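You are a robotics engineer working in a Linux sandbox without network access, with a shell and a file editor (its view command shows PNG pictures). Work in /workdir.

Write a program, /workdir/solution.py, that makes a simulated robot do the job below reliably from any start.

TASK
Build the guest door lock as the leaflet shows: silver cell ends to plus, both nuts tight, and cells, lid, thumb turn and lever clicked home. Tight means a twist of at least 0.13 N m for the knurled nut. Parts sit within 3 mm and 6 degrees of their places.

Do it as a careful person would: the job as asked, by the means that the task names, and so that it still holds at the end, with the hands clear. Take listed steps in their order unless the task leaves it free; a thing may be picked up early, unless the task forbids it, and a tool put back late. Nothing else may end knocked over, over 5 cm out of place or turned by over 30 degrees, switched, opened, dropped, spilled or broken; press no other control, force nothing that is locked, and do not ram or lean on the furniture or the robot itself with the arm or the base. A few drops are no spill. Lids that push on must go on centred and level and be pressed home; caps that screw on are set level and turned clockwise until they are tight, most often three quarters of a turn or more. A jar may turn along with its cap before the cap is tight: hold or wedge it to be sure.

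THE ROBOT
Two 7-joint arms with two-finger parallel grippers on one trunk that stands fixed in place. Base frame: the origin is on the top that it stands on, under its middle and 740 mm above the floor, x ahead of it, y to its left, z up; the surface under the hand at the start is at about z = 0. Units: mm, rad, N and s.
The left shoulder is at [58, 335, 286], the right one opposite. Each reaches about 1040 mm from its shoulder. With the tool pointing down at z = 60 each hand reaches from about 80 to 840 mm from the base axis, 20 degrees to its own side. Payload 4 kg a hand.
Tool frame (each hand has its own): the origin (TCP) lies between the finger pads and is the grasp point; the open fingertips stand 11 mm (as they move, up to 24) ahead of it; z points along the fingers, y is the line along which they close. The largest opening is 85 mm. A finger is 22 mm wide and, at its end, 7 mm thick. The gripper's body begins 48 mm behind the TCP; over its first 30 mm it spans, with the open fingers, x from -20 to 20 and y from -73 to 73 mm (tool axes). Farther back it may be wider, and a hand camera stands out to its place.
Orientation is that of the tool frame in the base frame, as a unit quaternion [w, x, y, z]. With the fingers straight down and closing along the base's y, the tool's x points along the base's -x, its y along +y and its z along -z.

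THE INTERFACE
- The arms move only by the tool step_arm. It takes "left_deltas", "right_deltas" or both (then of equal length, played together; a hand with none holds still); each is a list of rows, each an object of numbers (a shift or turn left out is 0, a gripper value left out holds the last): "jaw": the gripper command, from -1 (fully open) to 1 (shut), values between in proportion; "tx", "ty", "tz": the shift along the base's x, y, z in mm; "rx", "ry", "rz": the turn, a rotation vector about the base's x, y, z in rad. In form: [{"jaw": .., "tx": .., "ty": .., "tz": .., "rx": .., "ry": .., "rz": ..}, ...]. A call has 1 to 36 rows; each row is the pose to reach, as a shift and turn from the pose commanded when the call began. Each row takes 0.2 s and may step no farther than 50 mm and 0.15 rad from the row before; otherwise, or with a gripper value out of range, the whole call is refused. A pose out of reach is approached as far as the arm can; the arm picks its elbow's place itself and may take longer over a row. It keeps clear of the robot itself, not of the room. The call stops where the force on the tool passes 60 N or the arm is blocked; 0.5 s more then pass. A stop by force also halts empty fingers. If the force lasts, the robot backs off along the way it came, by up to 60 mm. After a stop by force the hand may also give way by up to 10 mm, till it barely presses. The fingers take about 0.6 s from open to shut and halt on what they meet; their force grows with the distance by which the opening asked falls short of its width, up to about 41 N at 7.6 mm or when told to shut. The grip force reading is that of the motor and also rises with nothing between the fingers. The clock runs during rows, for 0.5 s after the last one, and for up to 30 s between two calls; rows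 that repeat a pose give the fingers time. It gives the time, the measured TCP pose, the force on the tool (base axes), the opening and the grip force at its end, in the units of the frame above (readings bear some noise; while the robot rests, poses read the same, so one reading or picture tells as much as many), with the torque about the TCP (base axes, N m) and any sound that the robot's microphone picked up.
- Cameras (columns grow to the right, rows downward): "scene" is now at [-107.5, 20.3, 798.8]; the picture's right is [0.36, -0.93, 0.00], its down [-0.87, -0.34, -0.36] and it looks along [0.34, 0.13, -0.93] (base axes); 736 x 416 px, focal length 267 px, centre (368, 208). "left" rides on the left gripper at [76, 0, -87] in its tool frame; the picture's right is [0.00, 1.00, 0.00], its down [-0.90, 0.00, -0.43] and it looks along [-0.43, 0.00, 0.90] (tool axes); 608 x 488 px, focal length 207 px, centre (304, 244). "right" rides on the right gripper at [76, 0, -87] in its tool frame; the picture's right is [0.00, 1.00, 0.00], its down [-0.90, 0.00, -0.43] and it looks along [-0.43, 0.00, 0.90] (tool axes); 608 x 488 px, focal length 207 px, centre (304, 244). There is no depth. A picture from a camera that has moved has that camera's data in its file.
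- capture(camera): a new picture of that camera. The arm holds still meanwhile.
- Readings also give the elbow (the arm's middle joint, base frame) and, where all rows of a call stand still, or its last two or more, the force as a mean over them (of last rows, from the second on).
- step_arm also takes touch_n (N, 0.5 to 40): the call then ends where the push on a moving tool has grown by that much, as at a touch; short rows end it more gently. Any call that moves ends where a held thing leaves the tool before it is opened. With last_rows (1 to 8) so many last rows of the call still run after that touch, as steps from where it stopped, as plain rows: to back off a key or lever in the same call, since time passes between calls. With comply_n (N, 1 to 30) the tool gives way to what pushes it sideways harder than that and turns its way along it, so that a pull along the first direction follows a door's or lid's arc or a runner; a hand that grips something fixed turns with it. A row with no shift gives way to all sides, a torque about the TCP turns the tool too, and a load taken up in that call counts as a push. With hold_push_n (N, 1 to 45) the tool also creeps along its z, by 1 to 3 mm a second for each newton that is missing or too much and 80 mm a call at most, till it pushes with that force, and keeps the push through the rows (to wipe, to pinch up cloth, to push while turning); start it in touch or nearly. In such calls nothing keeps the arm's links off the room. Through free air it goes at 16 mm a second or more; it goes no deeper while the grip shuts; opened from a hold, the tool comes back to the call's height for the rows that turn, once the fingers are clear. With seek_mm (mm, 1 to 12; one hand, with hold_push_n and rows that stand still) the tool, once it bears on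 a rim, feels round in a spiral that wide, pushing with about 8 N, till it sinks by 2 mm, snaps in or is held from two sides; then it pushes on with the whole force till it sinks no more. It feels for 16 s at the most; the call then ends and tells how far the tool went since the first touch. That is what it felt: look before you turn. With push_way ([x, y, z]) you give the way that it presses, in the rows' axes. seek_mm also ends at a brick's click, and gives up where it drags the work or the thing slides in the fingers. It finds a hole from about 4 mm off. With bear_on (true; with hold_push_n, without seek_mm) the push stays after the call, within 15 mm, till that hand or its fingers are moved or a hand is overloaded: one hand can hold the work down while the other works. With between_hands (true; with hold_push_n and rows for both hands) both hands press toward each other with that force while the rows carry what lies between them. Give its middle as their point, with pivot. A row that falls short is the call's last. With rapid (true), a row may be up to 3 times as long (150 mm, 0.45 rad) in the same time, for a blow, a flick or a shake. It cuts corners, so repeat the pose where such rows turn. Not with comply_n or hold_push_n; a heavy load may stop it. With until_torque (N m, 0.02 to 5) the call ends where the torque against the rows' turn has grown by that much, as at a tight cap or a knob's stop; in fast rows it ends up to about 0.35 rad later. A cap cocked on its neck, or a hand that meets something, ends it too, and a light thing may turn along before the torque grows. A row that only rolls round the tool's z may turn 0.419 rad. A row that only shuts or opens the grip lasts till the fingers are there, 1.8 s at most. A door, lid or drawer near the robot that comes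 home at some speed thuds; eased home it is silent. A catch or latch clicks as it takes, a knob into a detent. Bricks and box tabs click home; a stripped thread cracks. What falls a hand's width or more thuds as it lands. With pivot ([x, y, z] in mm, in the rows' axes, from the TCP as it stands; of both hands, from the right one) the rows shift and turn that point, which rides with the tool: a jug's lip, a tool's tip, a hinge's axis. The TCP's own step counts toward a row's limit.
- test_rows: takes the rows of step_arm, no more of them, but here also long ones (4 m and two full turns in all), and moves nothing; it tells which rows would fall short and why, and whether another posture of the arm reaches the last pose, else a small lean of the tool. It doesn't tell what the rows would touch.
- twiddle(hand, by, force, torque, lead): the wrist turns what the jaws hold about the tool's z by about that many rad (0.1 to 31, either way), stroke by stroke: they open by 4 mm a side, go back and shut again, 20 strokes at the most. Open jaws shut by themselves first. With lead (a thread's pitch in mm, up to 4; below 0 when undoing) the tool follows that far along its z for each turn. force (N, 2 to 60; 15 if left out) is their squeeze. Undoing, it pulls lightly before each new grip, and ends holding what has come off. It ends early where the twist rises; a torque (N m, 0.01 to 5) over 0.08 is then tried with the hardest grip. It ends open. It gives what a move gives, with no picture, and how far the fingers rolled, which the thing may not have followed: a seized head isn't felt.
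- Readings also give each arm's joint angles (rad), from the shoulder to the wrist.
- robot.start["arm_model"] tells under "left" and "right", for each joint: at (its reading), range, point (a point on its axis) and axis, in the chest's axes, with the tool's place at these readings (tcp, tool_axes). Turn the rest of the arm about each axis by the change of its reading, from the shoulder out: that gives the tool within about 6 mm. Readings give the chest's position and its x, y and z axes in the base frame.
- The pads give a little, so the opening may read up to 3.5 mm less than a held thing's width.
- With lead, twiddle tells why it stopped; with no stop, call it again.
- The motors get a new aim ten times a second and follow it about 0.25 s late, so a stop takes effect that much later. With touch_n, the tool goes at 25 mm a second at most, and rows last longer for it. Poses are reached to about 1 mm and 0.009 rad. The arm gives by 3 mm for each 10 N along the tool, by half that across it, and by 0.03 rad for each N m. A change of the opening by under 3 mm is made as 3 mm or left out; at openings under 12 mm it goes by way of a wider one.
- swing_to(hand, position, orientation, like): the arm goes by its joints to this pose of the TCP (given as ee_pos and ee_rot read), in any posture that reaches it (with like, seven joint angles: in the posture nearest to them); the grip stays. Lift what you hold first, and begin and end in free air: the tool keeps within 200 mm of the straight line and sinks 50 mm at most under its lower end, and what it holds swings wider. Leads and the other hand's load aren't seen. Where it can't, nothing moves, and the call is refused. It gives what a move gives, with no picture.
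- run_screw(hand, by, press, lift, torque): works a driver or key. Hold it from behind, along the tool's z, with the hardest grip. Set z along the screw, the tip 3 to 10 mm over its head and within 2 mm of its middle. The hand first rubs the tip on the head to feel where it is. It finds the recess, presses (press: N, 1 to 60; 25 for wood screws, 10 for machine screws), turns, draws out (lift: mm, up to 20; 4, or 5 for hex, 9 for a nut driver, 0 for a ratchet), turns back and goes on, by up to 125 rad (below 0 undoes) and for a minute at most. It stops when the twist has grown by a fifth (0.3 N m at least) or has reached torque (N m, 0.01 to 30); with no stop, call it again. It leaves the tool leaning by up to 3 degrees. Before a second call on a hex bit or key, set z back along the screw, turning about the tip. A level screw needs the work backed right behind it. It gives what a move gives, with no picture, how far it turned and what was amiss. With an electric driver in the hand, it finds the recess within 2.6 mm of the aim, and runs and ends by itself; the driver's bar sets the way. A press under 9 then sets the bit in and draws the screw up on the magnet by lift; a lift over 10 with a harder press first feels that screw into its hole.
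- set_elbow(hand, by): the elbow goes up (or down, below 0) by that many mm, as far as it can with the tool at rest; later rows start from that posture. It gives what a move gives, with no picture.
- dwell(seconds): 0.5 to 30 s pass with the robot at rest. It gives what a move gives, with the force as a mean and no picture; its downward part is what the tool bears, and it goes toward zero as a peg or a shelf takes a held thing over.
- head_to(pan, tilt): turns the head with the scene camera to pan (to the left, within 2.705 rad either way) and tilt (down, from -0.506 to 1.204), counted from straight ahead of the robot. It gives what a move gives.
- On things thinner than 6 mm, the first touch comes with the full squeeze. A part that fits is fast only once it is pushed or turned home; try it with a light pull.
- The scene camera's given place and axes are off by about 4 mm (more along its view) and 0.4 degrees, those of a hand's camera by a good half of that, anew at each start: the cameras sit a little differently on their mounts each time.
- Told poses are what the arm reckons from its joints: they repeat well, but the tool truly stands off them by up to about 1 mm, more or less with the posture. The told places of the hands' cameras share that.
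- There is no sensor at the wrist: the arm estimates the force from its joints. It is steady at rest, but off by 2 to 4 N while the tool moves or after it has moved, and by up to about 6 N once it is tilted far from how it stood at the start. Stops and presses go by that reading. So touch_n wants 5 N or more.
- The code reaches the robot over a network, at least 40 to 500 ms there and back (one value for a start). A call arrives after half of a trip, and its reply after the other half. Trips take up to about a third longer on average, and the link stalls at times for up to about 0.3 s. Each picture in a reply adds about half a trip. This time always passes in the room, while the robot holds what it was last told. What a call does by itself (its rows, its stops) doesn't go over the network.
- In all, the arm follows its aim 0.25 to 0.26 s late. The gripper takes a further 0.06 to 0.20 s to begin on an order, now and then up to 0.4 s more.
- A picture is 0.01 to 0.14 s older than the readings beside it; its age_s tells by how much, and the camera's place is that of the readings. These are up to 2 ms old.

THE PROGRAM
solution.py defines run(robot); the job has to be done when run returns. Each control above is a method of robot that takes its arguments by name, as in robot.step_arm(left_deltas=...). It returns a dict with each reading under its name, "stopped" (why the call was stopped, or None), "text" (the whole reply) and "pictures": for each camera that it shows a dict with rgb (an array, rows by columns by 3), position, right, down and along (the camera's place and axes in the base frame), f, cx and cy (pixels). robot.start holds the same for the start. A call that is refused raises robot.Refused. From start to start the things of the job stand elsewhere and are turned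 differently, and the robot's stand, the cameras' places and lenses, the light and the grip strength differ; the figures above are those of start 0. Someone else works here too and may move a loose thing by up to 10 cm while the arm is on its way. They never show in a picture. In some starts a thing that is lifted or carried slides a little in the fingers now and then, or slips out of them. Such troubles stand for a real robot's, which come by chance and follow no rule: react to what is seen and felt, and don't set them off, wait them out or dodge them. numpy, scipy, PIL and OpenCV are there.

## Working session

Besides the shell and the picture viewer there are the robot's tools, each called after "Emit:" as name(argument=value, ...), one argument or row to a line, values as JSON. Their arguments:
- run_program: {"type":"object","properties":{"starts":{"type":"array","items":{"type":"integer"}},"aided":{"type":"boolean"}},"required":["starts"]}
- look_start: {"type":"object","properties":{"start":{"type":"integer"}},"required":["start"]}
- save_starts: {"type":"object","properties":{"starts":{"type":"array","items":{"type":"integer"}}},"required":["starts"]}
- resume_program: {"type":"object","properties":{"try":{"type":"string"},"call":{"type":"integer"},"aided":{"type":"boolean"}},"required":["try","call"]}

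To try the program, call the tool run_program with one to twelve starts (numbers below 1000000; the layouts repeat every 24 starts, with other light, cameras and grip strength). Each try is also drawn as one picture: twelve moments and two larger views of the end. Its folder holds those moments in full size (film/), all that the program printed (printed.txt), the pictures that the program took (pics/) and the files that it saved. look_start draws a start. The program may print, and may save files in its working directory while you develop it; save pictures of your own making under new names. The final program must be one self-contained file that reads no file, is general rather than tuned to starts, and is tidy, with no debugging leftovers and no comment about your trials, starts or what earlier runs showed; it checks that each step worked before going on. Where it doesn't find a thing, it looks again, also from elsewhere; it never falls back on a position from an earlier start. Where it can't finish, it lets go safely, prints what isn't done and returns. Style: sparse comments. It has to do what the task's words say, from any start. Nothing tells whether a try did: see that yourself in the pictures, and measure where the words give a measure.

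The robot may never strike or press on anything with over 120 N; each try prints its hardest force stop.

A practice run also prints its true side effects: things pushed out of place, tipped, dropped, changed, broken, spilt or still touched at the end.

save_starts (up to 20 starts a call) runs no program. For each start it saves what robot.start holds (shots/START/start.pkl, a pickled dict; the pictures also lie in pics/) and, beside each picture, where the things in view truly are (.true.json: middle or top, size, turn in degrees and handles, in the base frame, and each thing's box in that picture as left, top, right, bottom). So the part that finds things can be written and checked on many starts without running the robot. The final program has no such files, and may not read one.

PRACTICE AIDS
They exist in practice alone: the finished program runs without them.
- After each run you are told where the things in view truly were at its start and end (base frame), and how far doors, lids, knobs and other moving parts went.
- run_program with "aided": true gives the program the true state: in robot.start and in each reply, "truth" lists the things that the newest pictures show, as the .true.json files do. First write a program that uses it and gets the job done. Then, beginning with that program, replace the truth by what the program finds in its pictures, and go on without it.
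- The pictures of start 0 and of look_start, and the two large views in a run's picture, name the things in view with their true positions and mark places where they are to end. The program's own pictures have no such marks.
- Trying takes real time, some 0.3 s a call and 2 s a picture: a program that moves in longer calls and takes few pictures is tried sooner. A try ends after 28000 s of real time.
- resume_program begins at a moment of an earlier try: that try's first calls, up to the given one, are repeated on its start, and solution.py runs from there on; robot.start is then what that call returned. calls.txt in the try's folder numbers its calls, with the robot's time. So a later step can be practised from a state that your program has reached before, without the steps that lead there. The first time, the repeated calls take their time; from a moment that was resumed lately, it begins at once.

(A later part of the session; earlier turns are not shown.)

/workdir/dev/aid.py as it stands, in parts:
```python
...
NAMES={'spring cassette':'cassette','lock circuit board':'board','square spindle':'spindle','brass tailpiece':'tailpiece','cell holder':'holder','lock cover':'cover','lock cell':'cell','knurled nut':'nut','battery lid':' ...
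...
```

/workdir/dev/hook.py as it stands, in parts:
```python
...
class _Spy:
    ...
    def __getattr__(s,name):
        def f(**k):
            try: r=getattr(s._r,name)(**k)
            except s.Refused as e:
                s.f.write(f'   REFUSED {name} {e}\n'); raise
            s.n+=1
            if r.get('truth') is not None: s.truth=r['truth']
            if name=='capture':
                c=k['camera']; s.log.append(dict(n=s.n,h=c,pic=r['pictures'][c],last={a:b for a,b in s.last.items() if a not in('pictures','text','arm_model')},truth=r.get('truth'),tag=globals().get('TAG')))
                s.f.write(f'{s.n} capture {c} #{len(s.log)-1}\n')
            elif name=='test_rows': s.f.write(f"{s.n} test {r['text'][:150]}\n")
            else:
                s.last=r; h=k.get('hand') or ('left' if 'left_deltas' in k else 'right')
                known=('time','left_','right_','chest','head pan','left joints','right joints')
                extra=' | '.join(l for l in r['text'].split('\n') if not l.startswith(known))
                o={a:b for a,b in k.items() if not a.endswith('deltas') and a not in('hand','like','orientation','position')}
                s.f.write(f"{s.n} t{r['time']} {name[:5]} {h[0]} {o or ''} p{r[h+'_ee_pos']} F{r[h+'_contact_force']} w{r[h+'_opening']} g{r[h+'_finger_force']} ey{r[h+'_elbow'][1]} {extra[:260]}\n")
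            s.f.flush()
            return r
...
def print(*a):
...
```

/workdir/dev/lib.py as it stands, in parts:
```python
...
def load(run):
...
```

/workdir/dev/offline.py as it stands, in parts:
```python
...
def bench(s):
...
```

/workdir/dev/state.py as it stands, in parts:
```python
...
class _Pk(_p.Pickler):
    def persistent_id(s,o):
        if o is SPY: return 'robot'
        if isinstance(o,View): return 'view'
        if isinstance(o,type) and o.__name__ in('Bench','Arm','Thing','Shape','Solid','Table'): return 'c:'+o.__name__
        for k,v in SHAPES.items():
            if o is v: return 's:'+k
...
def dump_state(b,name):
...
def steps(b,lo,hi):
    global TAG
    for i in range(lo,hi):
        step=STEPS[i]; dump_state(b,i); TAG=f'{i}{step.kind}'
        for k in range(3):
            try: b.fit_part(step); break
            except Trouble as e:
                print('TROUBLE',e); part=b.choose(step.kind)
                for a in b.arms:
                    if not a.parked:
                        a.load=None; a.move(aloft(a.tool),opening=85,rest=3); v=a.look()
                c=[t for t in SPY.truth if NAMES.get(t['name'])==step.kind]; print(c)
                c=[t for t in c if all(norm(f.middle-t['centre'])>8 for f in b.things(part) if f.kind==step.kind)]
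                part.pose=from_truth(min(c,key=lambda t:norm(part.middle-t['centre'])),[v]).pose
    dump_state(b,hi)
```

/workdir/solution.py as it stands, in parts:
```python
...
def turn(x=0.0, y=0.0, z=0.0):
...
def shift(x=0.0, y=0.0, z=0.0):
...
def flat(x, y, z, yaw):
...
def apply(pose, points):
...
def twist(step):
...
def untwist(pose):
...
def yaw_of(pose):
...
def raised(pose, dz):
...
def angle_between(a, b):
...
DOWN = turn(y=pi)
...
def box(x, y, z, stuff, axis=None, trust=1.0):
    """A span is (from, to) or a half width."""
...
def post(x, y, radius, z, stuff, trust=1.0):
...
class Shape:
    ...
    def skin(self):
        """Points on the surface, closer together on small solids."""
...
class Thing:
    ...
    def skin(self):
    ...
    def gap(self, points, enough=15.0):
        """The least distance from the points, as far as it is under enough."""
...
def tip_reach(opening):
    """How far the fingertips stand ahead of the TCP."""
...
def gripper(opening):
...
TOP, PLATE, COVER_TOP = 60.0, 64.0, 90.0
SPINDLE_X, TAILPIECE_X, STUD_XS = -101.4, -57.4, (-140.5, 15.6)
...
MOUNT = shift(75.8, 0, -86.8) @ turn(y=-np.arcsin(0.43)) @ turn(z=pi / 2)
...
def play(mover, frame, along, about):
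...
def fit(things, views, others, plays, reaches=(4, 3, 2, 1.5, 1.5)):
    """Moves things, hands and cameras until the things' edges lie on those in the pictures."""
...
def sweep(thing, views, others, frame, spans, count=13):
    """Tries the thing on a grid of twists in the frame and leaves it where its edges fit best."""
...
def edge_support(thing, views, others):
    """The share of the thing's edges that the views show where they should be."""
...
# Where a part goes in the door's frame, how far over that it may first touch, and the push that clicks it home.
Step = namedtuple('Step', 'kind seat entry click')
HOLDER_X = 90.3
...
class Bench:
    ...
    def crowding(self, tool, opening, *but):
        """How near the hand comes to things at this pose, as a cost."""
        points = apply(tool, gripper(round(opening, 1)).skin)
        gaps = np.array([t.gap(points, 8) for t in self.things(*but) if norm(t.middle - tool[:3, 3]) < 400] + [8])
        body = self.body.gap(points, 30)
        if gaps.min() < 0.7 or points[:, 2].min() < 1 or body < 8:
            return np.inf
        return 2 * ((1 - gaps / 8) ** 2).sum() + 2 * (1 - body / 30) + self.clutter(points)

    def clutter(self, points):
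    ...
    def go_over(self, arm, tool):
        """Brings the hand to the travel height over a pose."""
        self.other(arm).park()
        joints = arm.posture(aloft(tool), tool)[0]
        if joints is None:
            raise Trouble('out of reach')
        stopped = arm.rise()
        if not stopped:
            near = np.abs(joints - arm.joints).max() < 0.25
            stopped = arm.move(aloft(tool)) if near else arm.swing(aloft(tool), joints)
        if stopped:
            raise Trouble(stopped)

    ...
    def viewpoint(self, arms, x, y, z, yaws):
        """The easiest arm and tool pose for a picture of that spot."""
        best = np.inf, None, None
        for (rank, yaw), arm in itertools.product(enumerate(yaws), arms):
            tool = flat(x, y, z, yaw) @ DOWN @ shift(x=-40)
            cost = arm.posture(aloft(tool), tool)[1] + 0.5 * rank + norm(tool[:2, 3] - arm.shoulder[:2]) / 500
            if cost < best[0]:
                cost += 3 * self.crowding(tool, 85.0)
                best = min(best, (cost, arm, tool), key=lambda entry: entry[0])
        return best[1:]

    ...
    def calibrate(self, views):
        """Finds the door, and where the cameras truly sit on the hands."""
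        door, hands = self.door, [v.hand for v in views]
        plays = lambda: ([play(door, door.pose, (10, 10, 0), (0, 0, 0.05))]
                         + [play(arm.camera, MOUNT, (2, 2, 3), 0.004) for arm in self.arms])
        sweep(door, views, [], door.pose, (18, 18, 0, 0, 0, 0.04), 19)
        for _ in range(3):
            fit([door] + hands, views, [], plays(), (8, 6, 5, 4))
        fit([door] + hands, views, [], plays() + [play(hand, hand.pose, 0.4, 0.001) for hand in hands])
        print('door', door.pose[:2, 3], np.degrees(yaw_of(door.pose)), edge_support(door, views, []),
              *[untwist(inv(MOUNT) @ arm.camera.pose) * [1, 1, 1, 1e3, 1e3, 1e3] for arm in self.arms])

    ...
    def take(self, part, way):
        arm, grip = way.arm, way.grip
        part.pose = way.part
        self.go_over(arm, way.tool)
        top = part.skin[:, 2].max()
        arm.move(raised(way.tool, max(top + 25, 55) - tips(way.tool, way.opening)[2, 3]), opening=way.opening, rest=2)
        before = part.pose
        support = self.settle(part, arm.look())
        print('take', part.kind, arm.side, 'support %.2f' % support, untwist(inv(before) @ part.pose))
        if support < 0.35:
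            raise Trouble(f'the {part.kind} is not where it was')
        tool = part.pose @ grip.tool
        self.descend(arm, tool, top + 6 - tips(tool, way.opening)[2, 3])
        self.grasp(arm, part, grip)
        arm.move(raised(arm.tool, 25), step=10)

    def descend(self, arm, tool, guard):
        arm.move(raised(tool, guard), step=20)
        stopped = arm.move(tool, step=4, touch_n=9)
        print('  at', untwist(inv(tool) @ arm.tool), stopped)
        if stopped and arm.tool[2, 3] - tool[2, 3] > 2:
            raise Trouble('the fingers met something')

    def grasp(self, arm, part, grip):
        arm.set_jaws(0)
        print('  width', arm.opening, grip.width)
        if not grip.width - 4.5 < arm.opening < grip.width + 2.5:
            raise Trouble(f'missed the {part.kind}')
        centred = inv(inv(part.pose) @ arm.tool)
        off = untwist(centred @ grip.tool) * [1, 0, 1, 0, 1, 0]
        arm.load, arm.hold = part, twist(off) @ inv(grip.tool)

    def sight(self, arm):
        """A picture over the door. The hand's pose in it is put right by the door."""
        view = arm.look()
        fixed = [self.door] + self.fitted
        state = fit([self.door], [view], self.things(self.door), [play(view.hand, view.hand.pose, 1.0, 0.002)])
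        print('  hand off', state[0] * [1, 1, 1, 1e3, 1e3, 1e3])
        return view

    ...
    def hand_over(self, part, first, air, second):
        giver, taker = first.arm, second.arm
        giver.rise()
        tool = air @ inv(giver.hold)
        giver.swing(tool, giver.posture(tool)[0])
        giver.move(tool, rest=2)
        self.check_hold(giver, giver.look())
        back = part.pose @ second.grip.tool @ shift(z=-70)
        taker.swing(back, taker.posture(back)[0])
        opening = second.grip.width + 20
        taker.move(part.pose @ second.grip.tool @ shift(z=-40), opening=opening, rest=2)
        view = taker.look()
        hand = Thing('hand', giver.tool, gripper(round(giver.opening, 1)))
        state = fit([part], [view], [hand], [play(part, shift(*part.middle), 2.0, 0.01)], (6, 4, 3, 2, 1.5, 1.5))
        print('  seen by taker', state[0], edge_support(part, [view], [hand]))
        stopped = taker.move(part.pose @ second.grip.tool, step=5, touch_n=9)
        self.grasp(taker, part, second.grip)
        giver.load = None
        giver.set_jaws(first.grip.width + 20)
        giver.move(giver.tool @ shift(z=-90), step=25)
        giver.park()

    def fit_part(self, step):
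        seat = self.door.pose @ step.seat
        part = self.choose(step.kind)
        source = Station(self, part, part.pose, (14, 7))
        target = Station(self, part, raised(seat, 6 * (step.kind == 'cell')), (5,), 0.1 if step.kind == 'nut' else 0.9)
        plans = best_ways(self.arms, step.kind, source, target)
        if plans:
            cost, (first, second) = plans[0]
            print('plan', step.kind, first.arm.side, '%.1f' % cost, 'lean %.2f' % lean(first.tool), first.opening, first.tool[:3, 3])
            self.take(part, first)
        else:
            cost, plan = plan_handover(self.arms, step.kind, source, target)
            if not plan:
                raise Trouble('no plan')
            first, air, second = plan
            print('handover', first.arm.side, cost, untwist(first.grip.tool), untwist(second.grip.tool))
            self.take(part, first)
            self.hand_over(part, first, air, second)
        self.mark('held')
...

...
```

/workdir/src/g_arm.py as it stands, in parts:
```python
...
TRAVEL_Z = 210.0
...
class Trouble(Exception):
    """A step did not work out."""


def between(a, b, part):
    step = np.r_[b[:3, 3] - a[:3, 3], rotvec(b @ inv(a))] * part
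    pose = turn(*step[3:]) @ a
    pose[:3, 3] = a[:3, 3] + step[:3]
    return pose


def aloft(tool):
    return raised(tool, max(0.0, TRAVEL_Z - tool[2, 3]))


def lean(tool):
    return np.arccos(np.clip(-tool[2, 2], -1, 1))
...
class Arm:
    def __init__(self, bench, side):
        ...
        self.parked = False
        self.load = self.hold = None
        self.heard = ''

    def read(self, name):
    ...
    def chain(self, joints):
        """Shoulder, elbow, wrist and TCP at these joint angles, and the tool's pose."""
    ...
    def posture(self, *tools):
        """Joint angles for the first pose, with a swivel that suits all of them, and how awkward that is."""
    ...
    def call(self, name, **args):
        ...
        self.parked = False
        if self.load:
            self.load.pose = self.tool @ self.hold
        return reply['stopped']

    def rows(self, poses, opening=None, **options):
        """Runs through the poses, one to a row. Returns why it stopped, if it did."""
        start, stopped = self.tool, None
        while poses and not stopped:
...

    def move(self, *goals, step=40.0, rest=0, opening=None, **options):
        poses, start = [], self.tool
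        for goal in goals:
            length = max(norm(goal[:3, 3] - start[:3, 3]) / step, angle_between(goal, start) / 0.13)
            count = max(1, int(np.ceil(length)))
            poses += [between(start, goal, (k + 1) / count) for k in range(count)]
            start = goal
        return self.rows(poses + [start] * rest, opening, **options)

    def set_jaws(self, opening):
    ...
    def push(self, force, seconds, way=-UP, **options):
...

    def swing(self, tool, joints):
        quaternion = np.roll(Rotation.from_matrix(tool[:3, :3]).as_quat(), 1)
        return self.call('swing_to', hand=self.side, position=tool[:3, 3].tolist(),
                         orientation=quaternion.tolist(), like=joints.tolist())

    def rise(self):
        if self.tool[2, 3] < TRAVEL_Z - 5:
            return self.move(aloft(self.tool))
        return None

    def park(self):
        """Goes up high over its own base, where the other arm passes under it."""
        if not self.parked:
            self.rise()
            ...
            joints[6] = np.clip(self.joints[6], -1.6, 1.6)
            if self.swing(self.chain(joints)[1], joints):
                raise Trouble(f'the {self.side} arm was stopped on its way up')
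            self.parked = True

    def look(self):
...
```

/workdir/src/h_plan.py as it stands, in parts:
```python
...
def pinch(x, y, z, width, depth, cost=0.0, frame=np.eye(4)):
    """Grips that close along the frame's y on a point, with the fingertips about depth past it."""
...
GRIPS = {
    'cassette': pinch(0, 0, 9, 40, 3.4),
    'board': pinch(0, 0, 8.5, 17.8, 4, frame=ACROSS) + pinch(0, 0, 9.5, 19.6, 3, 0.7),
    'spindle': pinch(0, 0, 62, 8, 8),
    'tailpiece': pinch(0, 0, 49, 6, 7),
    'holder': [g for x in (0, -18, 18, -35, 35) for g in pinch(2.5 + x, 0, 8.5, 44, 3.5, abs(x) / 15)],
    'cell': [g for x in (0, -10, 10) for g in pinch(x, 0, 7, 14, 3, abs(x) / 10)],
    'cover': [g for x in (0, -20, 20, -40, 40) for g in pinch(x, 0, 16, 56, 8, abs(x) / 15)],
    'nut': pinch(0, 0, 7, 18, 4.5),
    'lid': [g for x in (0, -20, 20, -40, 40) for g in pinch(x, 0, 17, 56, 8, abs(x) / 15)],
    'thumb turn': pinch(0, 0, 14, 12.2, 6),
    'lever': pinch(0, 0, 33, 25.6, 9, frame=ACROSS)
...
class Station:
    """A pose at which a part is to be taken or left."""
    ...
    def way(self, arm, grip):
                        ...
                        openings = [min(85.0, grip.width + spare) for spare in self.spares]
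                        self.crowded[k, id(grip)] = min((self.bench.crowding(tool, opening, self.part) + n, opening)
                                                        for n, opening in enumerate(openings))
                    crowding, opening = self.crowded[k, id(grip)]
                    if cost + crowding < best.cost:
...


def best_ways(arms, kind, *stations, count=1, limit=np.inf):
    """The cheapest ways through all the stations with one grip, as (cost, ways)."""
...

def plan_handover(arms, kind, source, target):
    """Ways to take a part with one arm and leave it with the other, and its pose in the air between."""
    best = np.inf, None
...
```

View /tmp/m.png

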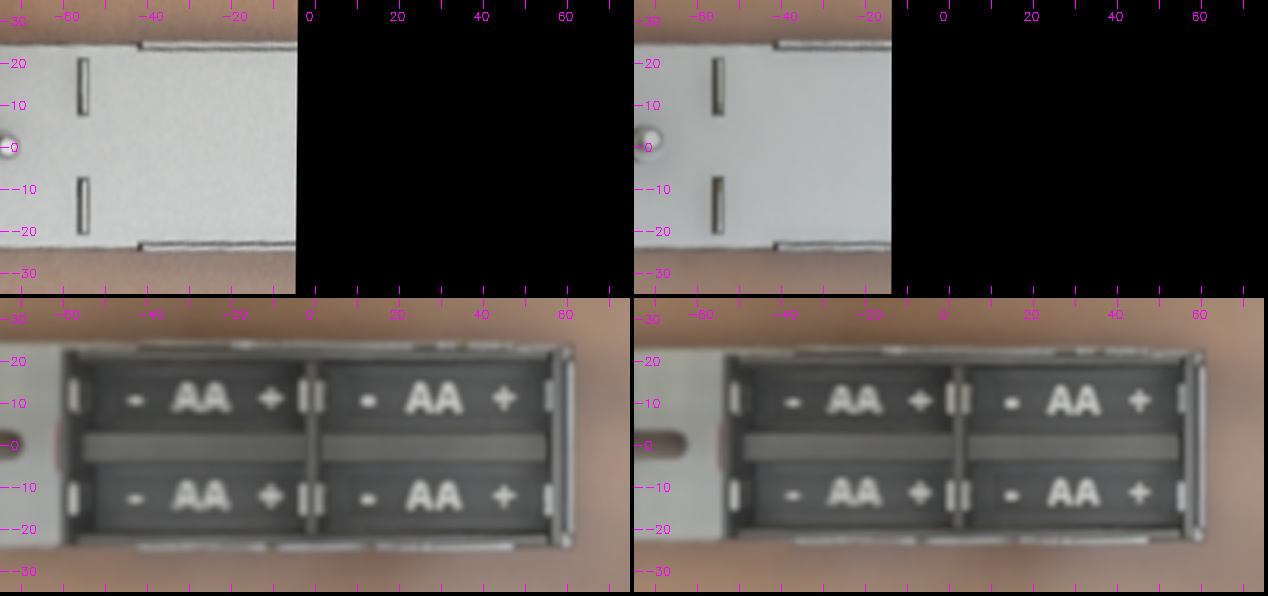

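```bash
cd /workdir; mkdir -p old; cp -r src old/src1; python3 - <<'EOF'
import re
p='src/g_arm.py'; s=open(p).read()
s=s.replace('''        if self.load:
            self.load.pose = self.tool @ self.hold
        return reply['stopped']
''','''        if self.load:
            self.load.pose = self.tool @ self.hold
            if 'left the tool' in (reply['stopped'] or '') or self.opening < self.width - 5:
                part, self.load = self.load, None
                raise Lost(part, f'the {part.kind} slipped out')
        return reply['stopped']
''')
s=s.replace('''    """A step did not work out."""
''','''    """A step did not work out."""


class Lost(Trouble):
    """A part has to be looked for, near where it last was."""

    def __init__(self, part, why):
        super().__init__(why)
        self.part = part


def unstopped(stopped):
    if stopped:
        raise Trouble(stopped)
''')
s=s.replace("self.load = self.hold = None","self.load = self.hold = self.width = None")
s=s.replace('''    def move(self, *goals, step=40.0, rest=0, opening=None, **options):
        poses, start = [], self.tool
        for goal in goals:
            length = max(norm(goal[:3, 3] - start[:3, 3]) / step, angle_between(goal, start) / 0.13)
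            count = max(1, int(np.ceil(length)))
            poses += [between(start, goal, (k + 1) / count) for k in range(count)]
            start = goal
        return self.rows(poses + [start] * rest, opening, **options)
''','''    def move(self, *goals, step=40.0, rest=0, opening=None, **options):
        return self.rows(line(self.tool, goals, step) + [goals[-1]] * rest, opening, **options)
''')
s=s.replace('''def aloft(tool):''','''def line(start, goals, step, angle=0.13):
    poses = []
    for goal in goals:
        length = max(norm(goal[:3, 3] - start[:3, 3]) / step, angle_between(goal, start) / angle)
        count = max(1, int(np.ceil(length)))
        poses += [between(start, goal, (k + 1) / count) for k in range(count)]
        start = goal
    return poses


def aloft(tool):''')
s=s.replace('''    def swing(self, tool, joints):
        quaternion = np.roll(Rotation.from_matrix(tool[:3, :3]).as_quat(), 1)
        return self.call('swing_to', hand=self.side, position=tool[:3, 3].tolist(),
                         orientation=quaternion.tolist(), like=joints.tolist())

    def rise(self):
        if self.tool[2, 3] < TRAVEL_Z - 5:
            return self.move(aloft(self.tool))
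        return None
''','''    def swing(self, tool, joints):
        roll = (joints[6] - self.joints[6]) * self.signs[6]
        if abs(roll) > 1.2 and not self.load:
            rolls = np.linspace(0, roll, int(abs(roll) / 0.3) + 2)[1:]
            unstopped(self.rows([self.tool @ turn(z=angle) for angle in rolls]))
        quaternion = np.roll(Rotation.from_matrix(tool[:3, :3]).as_quat(), 1)
        unstopped(self.call('swing_to', hand=self.side, position=tool[:3, 3].tolist(),
                            orientation=quaternion.tolist(), like=joints.tolist()))

    def rise(self):
        if self.tool[2, 3] < TRAVEL_Z - 5:
            unstopped(self.move(aloft(self.tool)))
''')
s=s.replace('''            if self.swing(self.chain(joints)[1], joints):
                raise Trouble(f'the {self.side} arm was stopped on its way up')
''','''            self.swing(self.chain(joints)[1], joints)
''')
open(p,'w').write(s)
p='src/h_plan.py'; s=open(p).read()
s=s.replace('''                        self.crowded[k, id(grip)] = min((self.bench.crowding(tool, opening, self.part) + n, opening)
                                                        for n, opening in enumerate(openings))
''','''                        shut = self.bench.crowding(tool, grip.width, self.part)
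                        self.crowded[k, id(grip)] = min((max(shut, self.bench.crowding(tool, opening, self.part)) + n,
                                                         opening) for n, opening in enumerate(openings))
''')
s=s.replace("pinch(0, 0, 9, 40, 3.4)","pinch(0, 0, 9, 40, 3.8)")
s=s.replace("pinch(0, 0, 62, 8, 8)","pinch(0, 0, 60, 8, 10)").replace("pinch(0, 0, 49, 6, 7)","pinch(0, 0, 47, 6, 9)")
s=s.replace("pinch(x, 0, 16, 56, 8,","pinch(x, 0, 15, 56, 9,").replace("pinch(x, 0, 17, 56, 8,","pinch(x, 0, 15, 56, 9,")
open(p,'w').write(s)
EOF
cat > src/k_bench.py <<'EOF'

# ---------------------------------------------------------------- the bench

CORNER, CELL, CELLS = np.array([-150.0, -1100.0]), 5.0, (210, 400)
PIN_XS = {'spindle': -50.0, 'tailpiece': 0.0}


def cells_of(points):
    return tuple(np.clip((points[:, :2] - CORNER) / CELL, 0, np.array(CELLS) - 1).astype(int).T)


def tips(tool, opening):
    return tool @ shift(z=tip_reach(opening))


class Bench:
    """What stands where, and the ways between it."""

    def __init__(self, robot):
        self.robot, self.reading = robot, robot.start
        self.arms = [Arm(self, side) for side in ('left', 'right')]
        self.body = Thing('body', np.eye(4), Shape(
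            [post(*arm.shoulder[:2], 56, (0, 350), 'white') for arm in self.arms]
            + [post(0, 0, 56, (0, 120), 'grey'), box((-60, 60), 32, (0, 400), 'grey')]))
        self.door, self.fitted, self.loose = None, [], []
        self.clutter = np.zeros(CELLS)
        self.bad_tools = []

    def things(self, *but):
        return [t for t in [self.door] + self.fitted + self.loose if t and t not in but]

    def other(self, arm):
        return self.arms[arm is self.arms[0]]

    def shunned(self, arm, tool):
        return any(arm is a and norm(tool[:3, 3] - t[:3, 3]) < 12 and angle_between(tool, t) < 0.2
                   for a, t in self.bad_tools)

    def crowding(self, tool, opening, *but):
        """How near the hand comes to things at this pose, as a cost."""
        points = apply(tool, gripper(round(opening, 1)).skin)
        gaps = np.array([t.gap(points, 8) for t in self.things(*but) if norm(t.middle - tool[:3, 3]) < 400] + [8])
        body = self.body.gap(points, 30)
        if gaps.min() < 0.7 or points[:, 2].min() < 1 or body < 8:
            return np.inf
        buried = max(0.0, (self.clutter[cells_of(points)] - points[:, 2]).max())
        return 2 * ((1 - gaps / 8) ** 2).sum() + 2 * (1 - body / 30) + buried / 10

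    def relief(self, *but):
        """A map of the heights of everything on the bench."""
        heights = self.clutter.copy()
        for thing in self.things(*but):
            points = thing.skin
            np.maximum.at(heights, cells_of(points), points[:, 2])
        return maximum_filter(heights, 3)

    def go_over(self, arm, tool):
        """Brings the empty hand to the travel height over a pose."""
        self.other(arm).park()
        joints = arm.posture(aloft(tool), tool)[0]
        if joints is None:
            raise Trouble('out of reach')
        arm.rise()
        if np.abs(joints - arm.joints).max() < 0.25:
            unstopped(arm.move(aloft(tool)))
        else:
            arm.swing(aloft(tool), joints)

    def carry(self, arm, goal, lift=25.0):
        """Takes the load to a pose, low over what lies on the way."""
        self.other(arm).park()
        joints = arm.posture(goal)[0]
        if joints is None:
            raise Trouble('out of reach')
        route = lambda count: [arm.chain(q)[1] for q in np.linspace(arm.joints, joints, count)]
        path = route(30)
        path = route(len(line(path[0], path[1:], 2.0, 0.012)) // 10 + 2)
        heights = maximum_filter(self.relief(arm.load), 7)
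        points = np.vstack([gripper(round(arm.opening)).skin[::3], apply(arm.hold, arm.load.shape.skin)])
        needs = []
        for pose in path:
            world = apply(pose, points)
            needs.append(min(TRAVEL_Z, pose[2, 3] + 12 + (heights[cells_of(world)] - world[:, 2]).max()))
        needs = np.r_[max(needs[0], arm.tool[2, 3] + lift), needs[1:-1], max(needs[-1], goal[2, 3])]
        rows = np.arange(len(path))
        levels = (maximum_filter(needs, 3) - 14 * np.abs(rows - rows[:, None])).max(1)
        path = [raised(pose, z - pose[2, 3]) for pose, z in zip(path, levels)]
        up = raised(arm.tool, levels[0] - arm.tool[2, 3])
        poses = line(arm.tool, [up], 12) + line(up, [up] + path[1:], 45, 0.14) + line(path[-1], [goal], 15)
        unstopped(arm.rows(poses + [goal] * 2))

    def look_from(self, arm, tool):
        self.go_over(arm, tool)
        unstopped(arm.move(tool, rest=2, opening=85))
        return arm.look()

    def viewpoint(self, arms, x, y, z, yaws):
        """The easiest arm and tool pose for a picture of that spot."""
        best = np.inf, None, None
        for (rank, yaw), arm in itertools.product(enumerate(yaws), arms):
            tool = flat(x, y, z, yaw) @ DOWN @ shift(x=-40)
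            cost = arm.posture(aloft(tool), tool)[1] + 0.5 * rank + norm(tool[:2, 3] - arm.shoulder[:2]) / 500
            if cost < best[0]:
                cost += 3 * self.crowding(tool, 85.0)
                best = min(best, (cost, arm, tool), key=lambda entry: entry[0])
        return best[1:]

    def view_door(self, arm):
        """Poses for pictures of the door at four turns of the hand."""
        door, tools = self.door, []
        for quarter, wanted in enumerate((40, -110, -70, 80)):
            yaw = yaw_of(door.pose) + quarter * pi / 2
            for x in sorted(np.arange(-180, 181, 20), key=lambda x: abs(x - wanted)):
                tool = self.viewpoint([arm], *apply(door.pose, (x, 0, 0))[:2], 150, (yaw, yaw + 0.5, yaw - 0.5))[1]
                if tool is not None:
                    tools.append(tool)
                    break
        return tools

    def calibrate(self, views):
        """Finds the door, and where the cameras truly sit on the hands."""
        door, hands = self.door, [v.hand for v in views]
        plays = lambda: ([play(door, door.pose, (10, 10, 0.3), (0, 0, 0.05))]
                         + [play(arm.camera, MOUNT, (2, 2, 3), 0.004) for arm in self.arms])
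        sweep(door, views, [], door.pose, (18, 18, 0, 0, 0, 0.04), 19)
        for _ in range(3):
            fit([door] + hands, views, [], plays(), (8, 6, 5, 4))
        fit([door] + hands, views, [], plays() + [play(hand, hand.pose, 0.4, 0.001) for hand in hands])
        print('door', door.pose[:3, 3], np.degrees(yaw_of(door.pose)), edge_support(door, views, []), *[untwist(inv(MOUNT) @ arm.camera.pose) * [1, 1, 1, 1e3, 1e3, 1e3] for arm in self.arms])  # dbg

    def survey(self):
        for arm in self.arms:
            arm.park()
        self.find_door()
        spots = [self.viewpoint(self.arms, x, self.door.pose[1, 3] + y, TRAVEL_Z, yaws)
                 for x, yaws in ((440, (pi, 2.6, -2.6)), (180, (0, 0.6, -0.6, 1.2, -1.2, pi / 2, -pi / 2)))
                 for y in np.array([-400, 0, 400]) * np.sign(x - 300)]
        views = []
        for arm in self.arms[::-1]:
            tools = self.view_door(arm) + [tool for owner, tool in spots if owner is arm]
            views += [self.look_from(arm, tool) for tool in sorted(tools, key=lambda t: arm.posture(aloft(t), t)[0][6])]
        self.calibrate(views)
        self.detect(views)
EOF
cat > src/p_job.py <<'EOF'

# ---------------------------------------------------------------- the job

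# Where a part goes in the door's frame, how far over that it may first touch, and the push that clicks it home.
Step = namedtuple('Step', 'kind seat entry click')
HOLDER_X = 90.3
STEPS = [
    Step('cassette', shift(SPINDLE_X, 0, PLATE), 4, 0),
    Step('board', shift(-20.4, 0, 68), 6, 0),
    Step('spindle', shift(SPINDLE_X, 0, 40), 38, 0),
    Step('tailpiece', shift(TAILPIECE_X, 0, 44), 20, 0),
    Step('holder', shift(HOLDER_X, 0, PLATE), 4, 0),
    *[Step('cell', shift(HOLDER_X + 2.5 + x, y, PLATE + 2.4), 12, 30) for x in (-27.2, 27.2) for y in (11, -11)],
    Step('cover', shift(-63.1, 0, PLATE), 46, 0),
    *[Step('nut', shift(x, 0, COVER_TOP), 6, 0) for x in STUD_XS],
    Step('lid', shift(91.7, 0, PLATE), 18, 30),
    Step('thumb turn', shift(TAILPIECE_X, 0, COVER_TOP), 12, 30),
    Step('lever', shift(SPINDLE_X, 0, COVER_TOP), 22, 30),
]
CELL_DROP = 7.8


class Job(Bench):
    def settle(self, part, view):
        """Fits a lying part to a close picture. A pin that stands in its block goes by the block."""
        standing = part.kind in PIN_XS and abs(part.pose[2, 2]) > 0.9
        base = next((t for t in self.loose if standing and t.kind == 'block'), part)
        first, others, frame = base.pose, self.things(base), shift(*base.middle)
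        sweep(base, [view], others, frame, (6, 6, 0, 0, 0, min(0.2, 6 / base.shape.radius)))
        fit([base], [view], others, [play(base, frame, (5, 5, 0.2), (0.002, 0.002, 0.2))])
        if base is not part:
            part.pose = base.pose @ inv(first) @ part.pose
        return edge_support(part, [view], self.things(part))

    def take(self, part, way):
        arm, grip = way.arm, way.grip
        part.pose = way.part
        self.go_over(arm, way.tool)
        top = part.skin[:, 2].max()
        above = raised(way.tool, max(top + 25, 55) - tips(way.tool, way.opening)[2, 3])
        unstopped(arm.move(above, opening=way.opening, rest=2))
        before = part.pose  # dbg
        support = self.settle(part, arm.look())
        print('take', part.kind, arm.side, 'support %.2f' % support, untwist(inv(before) @ part.pose))  # dbg
        if support < 0.35:
            raise Lost(part, f'the {part.kind} is not where it was')
        tool = part.pose @ grip.tool
        self.descend(arm, tool, top + 6 - tips(tool, way.opening)[2, 3])
        self.grasp(arm, part, grip)

    def descend(self, arm, tool, guard):
        unstopped(arm.move(raised(tool, guard), step=20))
        stopped = arm.move(tool, step=4, touch_n=9)
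        print('  at', untwist(inv(tool) @ arm.tool), stopped)  # dbg
        if stopped and arm.tool[2, 3] - tool[2, 3] > 2:
            raise Trouble('the fingers met something')

    def grasp(self, arm, part, grip):
        arm.set_jaws(0)
        print('  width', arm.opening, grip.width)  # dbg
        if not grip.width - 4.5 < arm.opening < grip.width + 2.5:
            raise Lost(part, f'missed the {part.kind}')
        centred = inv(inv(part.pose) @ arm.tool)
        off = untwist(centred @ grip.tool) * [1, 0, 1, 0, 1, 0]
        arm.load, arm.hold, arm.width = part, twist(off) @ inv(grip.tool), grip.width

    def sight(self, arm):
        """A picture over the door. The hand's pose in it is put right by the door."""
        view = arm.look()
        state = fit([self.door], [view], self.things(self.door), [play(view.hand, view.hand.pose, 1.0, 0.002)])
        print('  hand off', state[0] * [1, 1, 1, 1e3, 1e3, 1e3])  # dbg
        return view

    def check_hold(self, arm, view):
        part, others = arm.load, self.things(arm.load)
        frame = tips(view.hand.pose, arm.opening) @ shift(z=-5)
        part.pose = view.hand.pose @ arm.hold
        spin = 0.2 if part.kind in ('nut', 'lever') else 0.01
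        state = fit([part], [view], others, [play(part, frame, (1, 0.4, 1), (0.01, 0.03, spin))])
        support = edge_support(part, [view], others)
        print('  in hand', state[0] * [1, 1, 1, 57, 57, 57], 'support %.2f' % support)  # dbg
        arm.hold = inv(view.hand.pose) @ part.pose

    def hand_over(self, part, first, air, second):
        giver, taker = first.arm, second.arm
        self.carry(giver, air @ inv(giver.hold))
        self.check_hold(giver, giver.look())
        back = part.pose @ second.grip.tool @ shift(z=-70)
        taker.swing(back, taker.posture(back)[0])
        opening = second.grip.width + 20
        taker.move(part.pose @ second.grip.tool @ shift(z=-40), opening=opening, rest=2)
        view = taker.look()
        hand = Thing('hand', giver.tool, gripper(round(giver.opening, 1)))
        state = fit([part], [view], [hand], [play(part, shift(*part.middle), 2.0, 0.01)], (6, 4, 3, 2, 1.5, 1.5))
        print('  seen by taker', state[0], edge_support(part, [view], [hand]))  # dbg
        stopped = taker.move(part.pose @ second.grip.tool, step=5, touch_n=9)
        self.grasp(taker, part, second.grip)
        giver.load = None
        giver.set_jaws(first.grip.width + 20)
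        giver.move(giver.tool @ shift(z=-90), step=25)

    def fit_part(self, step):
        seat = self.door.pose @ step.seat
        part = self.choose(step.kind)
        source = Station(self, part, part.pose, (14, 7))
        cell = step.kind == 'cell'
        target = Station(self, part, raised(seat, CELL_DROP * cell), (4 if cell else 5,), 0.1 if step.kind == 'nut' else 0.9)
        plans = best_ways(self.arms, step.kind, source, target)
        if plans:
            cost, (first, second) = plans[0]
            print('plan', step.kind, first.arm.side, '%.1f' % cost, 'lean %.2f' % lean(first.tool), first.opening, first.tool[:3, 3])  # dbg
            self.take(part, first)
        else:
            cost, plan = plan_handover(self.arms, step.kind, source, target)
            if not plan:
                raise Trouble('no plan')
            first, air, second = plan
            print('handover', first.arm.side, cost, untwist(first.grip.tool), untwist(second.grip.tool))  # dbg
            self.take(part, first)
            self.hand_over(part, first, air, second)
        self.insert(step, part, second, seat @ inv(target.poses[0]) @ second.part)

    def insert(self, step, part, way, seat):
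        arm = way.arm
        self.carry(arm, raised(seat, step.entry + 14) @ inv(arm.hold))
        told = arm.tool
        view = self.sight(arm)
        self.check_hold(arm, view)
        tool = told @ inv(view.hand.pose) @ seat @ inv(arm.hold)
        arm.move(raised(tool, step.entry + 3), step=5)
        print('  over', arm.tool[:3, 3] - tool[:3, 3])  # dbg
        pin = step.kind in PIN_XS
        stopped = arm.move(raised(tool, CELL_DROP if step.kind == 'cell' else -12 if pin else -4), step=3, touch_n=6)
        print('  touch', arm.tool[:3, 3] - tool[:3, 3], arm.read('contact_force'))  # dbg
        if arm.tool[2, 3] - tool[2, 3] > max(3, step.entry - 6) and not step.click and step.kind != 'nut':
            arm.push(12, 1, seek_mm=4)
            print('  seek', arm.tool[:3, 3] - tool[:3, 3], arm.read('contact_force'))  # dbg
        self.finish(step, part, way, seat, tool)

    def finish(self, step, part, way, seat, tool):
        arm = way.arm
        if step.kind != 'cell':
            arm.push(10, 1.2)
            print('  push', arm.tool[:3, 3] - tool[:3, 3], arm.read('contact_force'))  # dbg
        if step.kind == 'nut':
            arm.load = None
            arm.call('twiddle', hand=arm.side, by=25, force=20, torque=0.2, lead=0.8)
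            print('  twiddle', arm.tool[:3, 3] - tool[:3, 3], arm.read('contact_force'))  # dbg
        elif step.click and step.kind != 'cell':
            arm.push(step.click, 2)
            print('  click', arm.tool[:3, 3] - tool[:3, 3], arm.read('contact_force'))  # dbg
        arm.load = None
        arm.set_jaws(way.opening)
        if step.kind == 'cell':
            arm.move(raised(arm.tool, 18))
            self.sight(arm)
            down = raised(tool, seat[2, 3] + 14 - tips(tool, 0)[2, 3])
            arm.move(raised(down, 12), opening=0, rest=2)
            arm.move(raised(down, -2), step=3, touch_n=6)
            print('  on cell', arm.tool[:3, 3] - down[:3, 3], arm.read('contact_force'))  # dbg
            arm.push(step.click, 2)
            print('  click', arm.tool[:3, 3] - down[:3, 3], arm.read('contact_force'))  # dbg
        arm.move(raised(arm.tool, 18), step=8)
        arm.move(raised(arm.tool, 22), opening=max(60, way.opening), rest=2)
        part.pose = seat
        self.loose.remove(part)
        self.fitted.append(part)
        view = self.sight(arm)
        others = self.things(part)
        fit([part], [view], others, [play(part, seat, (1.5, 1.5, 3), 0.03)], (6, 4, 3, 2, 1.5, 1.5))
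        print('  seated', untwist(inv(seat) @ part.pose) * [1, 1, 1, 57, 57, 57], 'support %.2f' % edge_support(part, [view], others))  # dbg
        print('  ', [t for t in SPY.truth if NAMES.get(t['name']) == step.kind and norm(part.middle - t['centre']) < 25])  # dbg
        part.pose = seat
EOF
sed -i "s/in('Bench',/in('Bench','Job',/" dev/state.py
sed -i 's/^Bench.find_door.*/Bench.find_door,Bench.detect,Bench.choose=_find_door,_detect,_choose/' dev/aid.py
cat > dev/build.sh <<'EOF'
#!/bin/bash
# build.sh [trial.py] -> dev build ; build.sh final -> clean build
cd /workdir
if [ "$1" = final ]; then cat src/*.py | grep -v '# dbg$' > solution.py; else cat src/*.py "$@" dev/hook.py > solution.py; fi
python3 -m py_compile solution.py && wc -l solution.py
EOF
cat > dev/t1.py <<'EOF'

def run(robot):
    b=Job(robot); b.survey()
    steps(b,0,10)
EOF
dev/build.sh dev/aid.py dev/state.py dev/t1.py
cat > /tmp/s2.py <<'EOF'
import sys; sys.path.insert(0,'/workdir/dev')
from offline import *
import time
for s in map(int,sys.argv[1:]):
    b=bench(s); out=[]; t0=time.time()
    for step in STEPS:
        c=[t for t in b.loose if t.kind==step.kind]
        if not c: out.append(step.kind[:4]+':?'); continue
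        part=c[0]; seat=b.door.pose@step.seat; cell=step.kind=='cell'
        src=Station(b,part,part.pose,(14,7)); tg=Station(b,part,raised(seat,CELL_DROP*cell),(4 if cell else 5,),0.1 if step.kind=='nut' else .9)
        p=best_ways(b.arms,step.kind,src,tg)
        out.append('%s:%s'%(step.kind[:4],'%s%.1f/%d'%(p[0][1][0].arm.side[0],p[0][0],np.degrees(lean(p[0][1][0].tool))) if p else '(%d%d)'%(len(best_ways(b.arms,step.kind,src)),len(best_ways(b.arms,step.kind,tg)))))
        part.pose=seat; b.loose.remove(part); b.fitted.append(part)
    print(s,*out,'%.0fs'%(time.time()-t0))
EOF
cd dev; python3 /tmp/s2.py 0 1 2 3 4 5 & python3 /tmp/s2.py 6 7 8 9 10 11; wait
```

```text
1252 solution.py
6 cass:l1.4/0 boar:r1.4/0 spin:l0.0/0 tail:l0.0/0 hold:r2.0/0 cell:(01) cell:r3.2/0 cell:r1.1/0 cell:r3.1/0 cove:(01) nut:r1.0/0 nut:r1.2/0 lid:r1.2/0 thum:? leve:(11) 10s
7 cass:r1.4/0 boar:r1.2/0 spin:l0.0/0 tail:l0.0/0 hold:l1.5/0 cell:r1.1/0 cell:r3.0/0 cell:l1.5/0 cell:(11) cove:r3.2/0 nut:r1.0/0 nut:l1.0/0 lid:r1.8/0 thum:? leve:(11) 6s
8 cass:l1.9/0 boar:l1.7/0 spin:l0.0/0 tail:l0.0/0 hold:r4.8/14 cell:(11) cell:l5.6/15 cell:r2.3/0 cell:r6.0/14 cove:(01) nut:(11) nut:(11) lid:r2.4/14 thum:r1.8/0 leve:(11) 15s
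9 cass:l1.4/0 boar:r1.2/0 spin:l0.0/0 tail:l0.0/0 hold:r1.6/0 cell:r0.8/0 cell:l2.4/0 cell:l1.0/0 cell:l2.4/0 cove:r0.8/0 nut:? nut:? lid:l1.6/15 thum:r0.8/0 leve:(11) 3s
10 cass:r1.8/0 boar:r1.9/0 spin:l0.0/0 tail:r0.5/0 hold:r1.4/0 cell:r1.7/0 cell:r5.0/0 cell:r0.8/0 cell:r4.2/0 cove:r0.9/0 nut:r1.0/0 nut:r1.3/0 lid:r1.1/0 thum:r1.1/0 leve:(11) 6s
11 cass:l1.4/0 boar:r1.4/0 spin:l0.0/0 tail:l0.0/0 hold:l4.0/14 cell:r1.2/0 cell:r3.2/0 cell:r1.4/0 cell:r3.1/0 cove:r2.8/0 nut:r1.0/0 nut:r1.2/0 lid:r1.2/0 thum:r0.8/0 leve:(11) 6s
0 cass:l1.4/0 boar:r1.5/0 spin:l0.0/0 tail:l0.0/0 hold:r5.3/14 cell:l0.8/0 cell:l2.7/0 cell:(11) cell:r4.8/0 cove:l0.2/0 nut:r1.0/0 nut:? lid:r1.3/0 thum:l0.8/0 leve:(11) 6s
1 cass:l1.4/0 boar:l1.2/0 spin:l0.0/0 tail:l0.0/0 hold:r1.6/0 cell:(01) cell:(01) cell:l0.8/0 cell:? cove:r0.2/0 nut:(01) nut:r1.0/0 lid:r0.5/0 thum:l0.8/0 leve:(11) 12s
2 cass:(11) boar:r2.3/0 spin:l0.0/0 tail:r0.5/0 hold:r7.0/0 cell:r0.9/0 cell:r2.8/0 cell:r0.8/0 cell:r2.4/0 cove:r0.9/0 nut:r1.0/0 nut:r1.3/0 lid:r0.6/0 thum:r1.1/0 leve:(11) 10s
3 cass:r2.1/0 boar:l1.2/0 spin:l0.0/0 tail:l0.0/0 hold:r3.2/0 cell:r6.8/14 cell:l6.8/14 cell:r0.8/0 cell:l2.4/0 cove:l0.2/0 nut:r1.0/0 nut:(11) lid:l1.1/0 thum:r0.8/0 leve:(11) 7s
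4 cass:l1.4/0 boar:r3.2/0 spin:l0.0/0 tail:l0.0/0 hold:r1.8/0 cell:l0.8/0 cell:l2.4/0 cell:l3.1/15 cell:? cove:r2.9/14 nut:r1.0/0 nut:(11) lid:l2.1/15 thum:r0.8/0 leve:(11) 6s
5 cass:l1.4/0 boar:l1.8/0 spin:l0.0/0 tail:l0.0/0 hold:(11) cell:l1.8/0 cell:l3.0/0 cell:r7.5/29 cell:l3.1/0 cove:r0.6/0 nut:r1.0/0 nut:r1.8/0 lid:r4.4/14 thum:r0.8/0 leve:(11) 9s
```

```bash
cd /workdir; cat > dev/t1.py <<'EOF'

def run(robot):
    b=Job(robot); b.survey()
    steps(b,0,10)
EOF
python3 - <<'EOF'
p='dev/state.py'; s=open(p).read()
s=s.replace("""                print('TROUBLE',e); part=b.choose(step.kind)
""","""                print('TROUBLE',e); part=b.choose(step.kind)
                if k or 'not where' not in str(e): dump_state(b,'x'); return
""")
open(p,'w').write(s)
EOF
dev/build.sh dev/aid.py dev/state.py dev/t1.py
```

```text
1253 solution.py
```

Emit:
run_program(
  starts=[9],
  aided=true,
)

```text
start 9: the program ran to its end; ended at 343 s after 155 calls; force stops 0; side effects: none; picture: runs/011_start9/film.png
truly, at the start (base frame, mm): spring cassette middle [291.0, 102.0, 7.0], turned -91.0 degrees; lock circuit board middle [363.0, 106.0, 7.0], turned -89.0 degrees; square spindle middle [445.0, 203.0, 41.0], turned -92.0 degrees; brass tailpiece middle [443.0, 153.0, 34.0], turned -92.0 degrees; cell holder middle [163.0, 208.0, 7.0], turned -131.0 degrees; lock cover middle [299.0, -449.0, 13.0], turned 8.0 degrees; lock cell middle [355.0, 174.0, 7.0], turned -64.0 degrees; lock cell middle [513.0, 364.0, 7.0], turned 111.0 degrees; lock cell middle [461.0, 309.0, 7.0], turned 72.0 degrees; lock cell middle [552.0, 317.0, 7.0], turned 86.0 degrees; battery lid middle [111.0, -173.0, 13.0], turned -89.0 degrees; thumb turn middle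 [479.0, -654.0, 11.0], turned 41.0 degrees; door lever middle [424.0, -103.0, 11.0], turned -115.0 degrees; spindle block middle [443.0, 153.0, 13.0], turned -92.0 degrees; cell rest middle [340.0, 285.0, 5.0], turned -90.0 degrees; leaflet middle [669.0, -24.0, 133.0], turned -98.0 degrees
truly, at the end (base frame, mm): spring cassette middle [295.0, -48.0, 72.0], turned -90.0 degrees; lock circuit board middle [295.0, -130.0, 76.0], turned -90.0 degrees; square spindle middle [295.0, -48.0, 80.0], turned 0.0 degrees; brass tailpiece middle [295.0, -92.0, 73.0], turned 0.0 degrees; cell holder middle [295.0, -240.0, 72.0], turned -90.0 degrees; lock cover middle [299.0, -449.0, 13.0], turned 8.0 degrees; lock cell middle [385.0, 106.0, 7.0], turned -68.0 degrees; lock cell middle [513.0, 364.0, 7.0], turned 111.0 degrees; lock cell middle [461.0, 309.0, 7.0], turned 72.0 degrees; lock cell middle [552.0, 317.0, 7.0], turned 86.0 degrees; battery lid middle [111.0, -173.0, 13.0], turned -89.0 degrees; thumb turn middle [479.0, -654.0, 11.0], turned 41.0 degrees; door lever middle [424.0, -103.0, 11.0], turned -115.0 degrees; spindle block middle [442.0, 153.0, 13.0], turned -92.0 degrees; cell rest middle [340.0, 285.0, 5.0], turned -90.0 degrees; leaflet middle [669.0, -24.0, 133.0], turned -98.0 degrees
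  1.17 -2.23 -0.  ]
  seated [ 0.02  0.49  1.28 -0.37 -0.39 -0.23] support 0.78
   [{'name': 'lock circuit board', 'centre': [295.0, -130.0, 76.0], 'size': [44.0, 42.0, 13.0], 'yaw': -90.0, 'tilt': 0, 'foot_top_z': [69.0, 82.0]}]
plan spindle left 0.0 lean 0.00 22 [445.  203.   80.7]
take spindle left support 0.56 [ 0.27 -0.03 -0.    0.    0.   -0.01]
  at [-0.01  0.15  0.3   0.   -0.    0.  ] None
  width 8.0 8
  hand off [-0.14  0.44  0.35  0.96 -1.86  0.33]
  in hand [-0.24  0.01  0.02  0.13 -0.61  0.  ] support 0.58
  over [ 0.14  0.27 41.11]
  touch [0.34 0.97 4.01] [ 0.4  0.2 -0.3]
  push [0.34 0.77 3.91] [-0.5  2.   8.4]
  hand off [ 0.05  0.16  0.59  2.13 -2.32  0.72]
  seated [ 0.34  0.46  0.11 -0.43  0.52  0.01] support 0.54
   [{'name': 'square spindle', 'centre': [295.0, -48.0, 80.0], 'size': [8.0, 8.0, 70.0], 'yaw': 0.0, 'tilt': 0, 'foot_top_z': [45.0, 115.0]}]
plan tailpiece left 0.0 lean 0.00 20 [443.   153.    68.62]
take tailpiece left support 0.53 [-0.09 -0.03  0.19  0.   -0.    0.  ]
  at [ 0.55 -0.28  0.41  0.   -0.   -0.  ] None
  width 6.0 6
  hand off [-0.21  0.44  0.23  1.92 -1.16  0.61]
  in hand [ 0.61  0.    0.48 -0.06 -0.12 -0.01] support 0.73
  over [ 0.15 -0.33 23.47]
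  touch [ 0.15  0.37 17.47] [-1.8  0.6  0. ]
  seek [-1.15  3.37  0.17] [-1.1 -0.7  1.1]
  push [-1.15  3.27  0.07] [-1.4  1.3  8.6]
  hand off [ 0.27  0.33  0.62  1.02 -0.59 -0.88]
  seated [-0.27  0.8  -0.21 -0.06 -0.49 -0.96] support 0.69
   [{'name': 'brass tailpiece', 'centre': [295.0, -92.0, 73.0], 'size': [6.0, 6.0, 56.0], 'yaw': 0.0, 'tilt': 0, 'foot_top_z': [45.0, 101.0]}]
plan holder right 2.3 lean 0.00 58 [161.36 206.11  27.21]
take holder right support 0.69 [ 0.56 -0.8   0.07 -0.   -0.    0.  ]
  at [ 0.23  0.31 -0.41  0.   -0.   -0.  ] None
  width 44.0 44
  hand off [ 0.25 -0.05  0.08 -0.62  0.97  0.06]
  in hand [-0.07 -0.    0.11  0.1   0.02  0.04] support 0.63
  over [-0.05  0.31  6.48]
  touch [0.35 0.11 0.28] [0.3 1.2 2.3]
  push [0.35 0.11 0.18] [-0.4  0.8  7.7]
  hand off [ 0.2  -0.22  0.26 -0.07 -0.82  1.08]
  seated [-0.14  0.12  0.26  0.33  0.07  0.26] support 0.67
   [{'name': 'cell holder', 'centre': [295.0, -240.0, 72.0], 'size': [118.0, 44.0, 14.0], 'yaw': -90.0, 'tilt': 0, 'foot_top_z': [65.0, 79.0]}]
plan cell right 0.8 lean 0.00 28 [355.   174.    28.61]
take cell right support 0.65 [-1.13  0.17  0.01 -0.    0.    0.  ]
  at [ 0.27  0.63 -0.38 -0.   -0.   -0.  ] None
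  width 13.6 14
TROUBLE the cell slipped out
real 215 s, cpu 22 s
```

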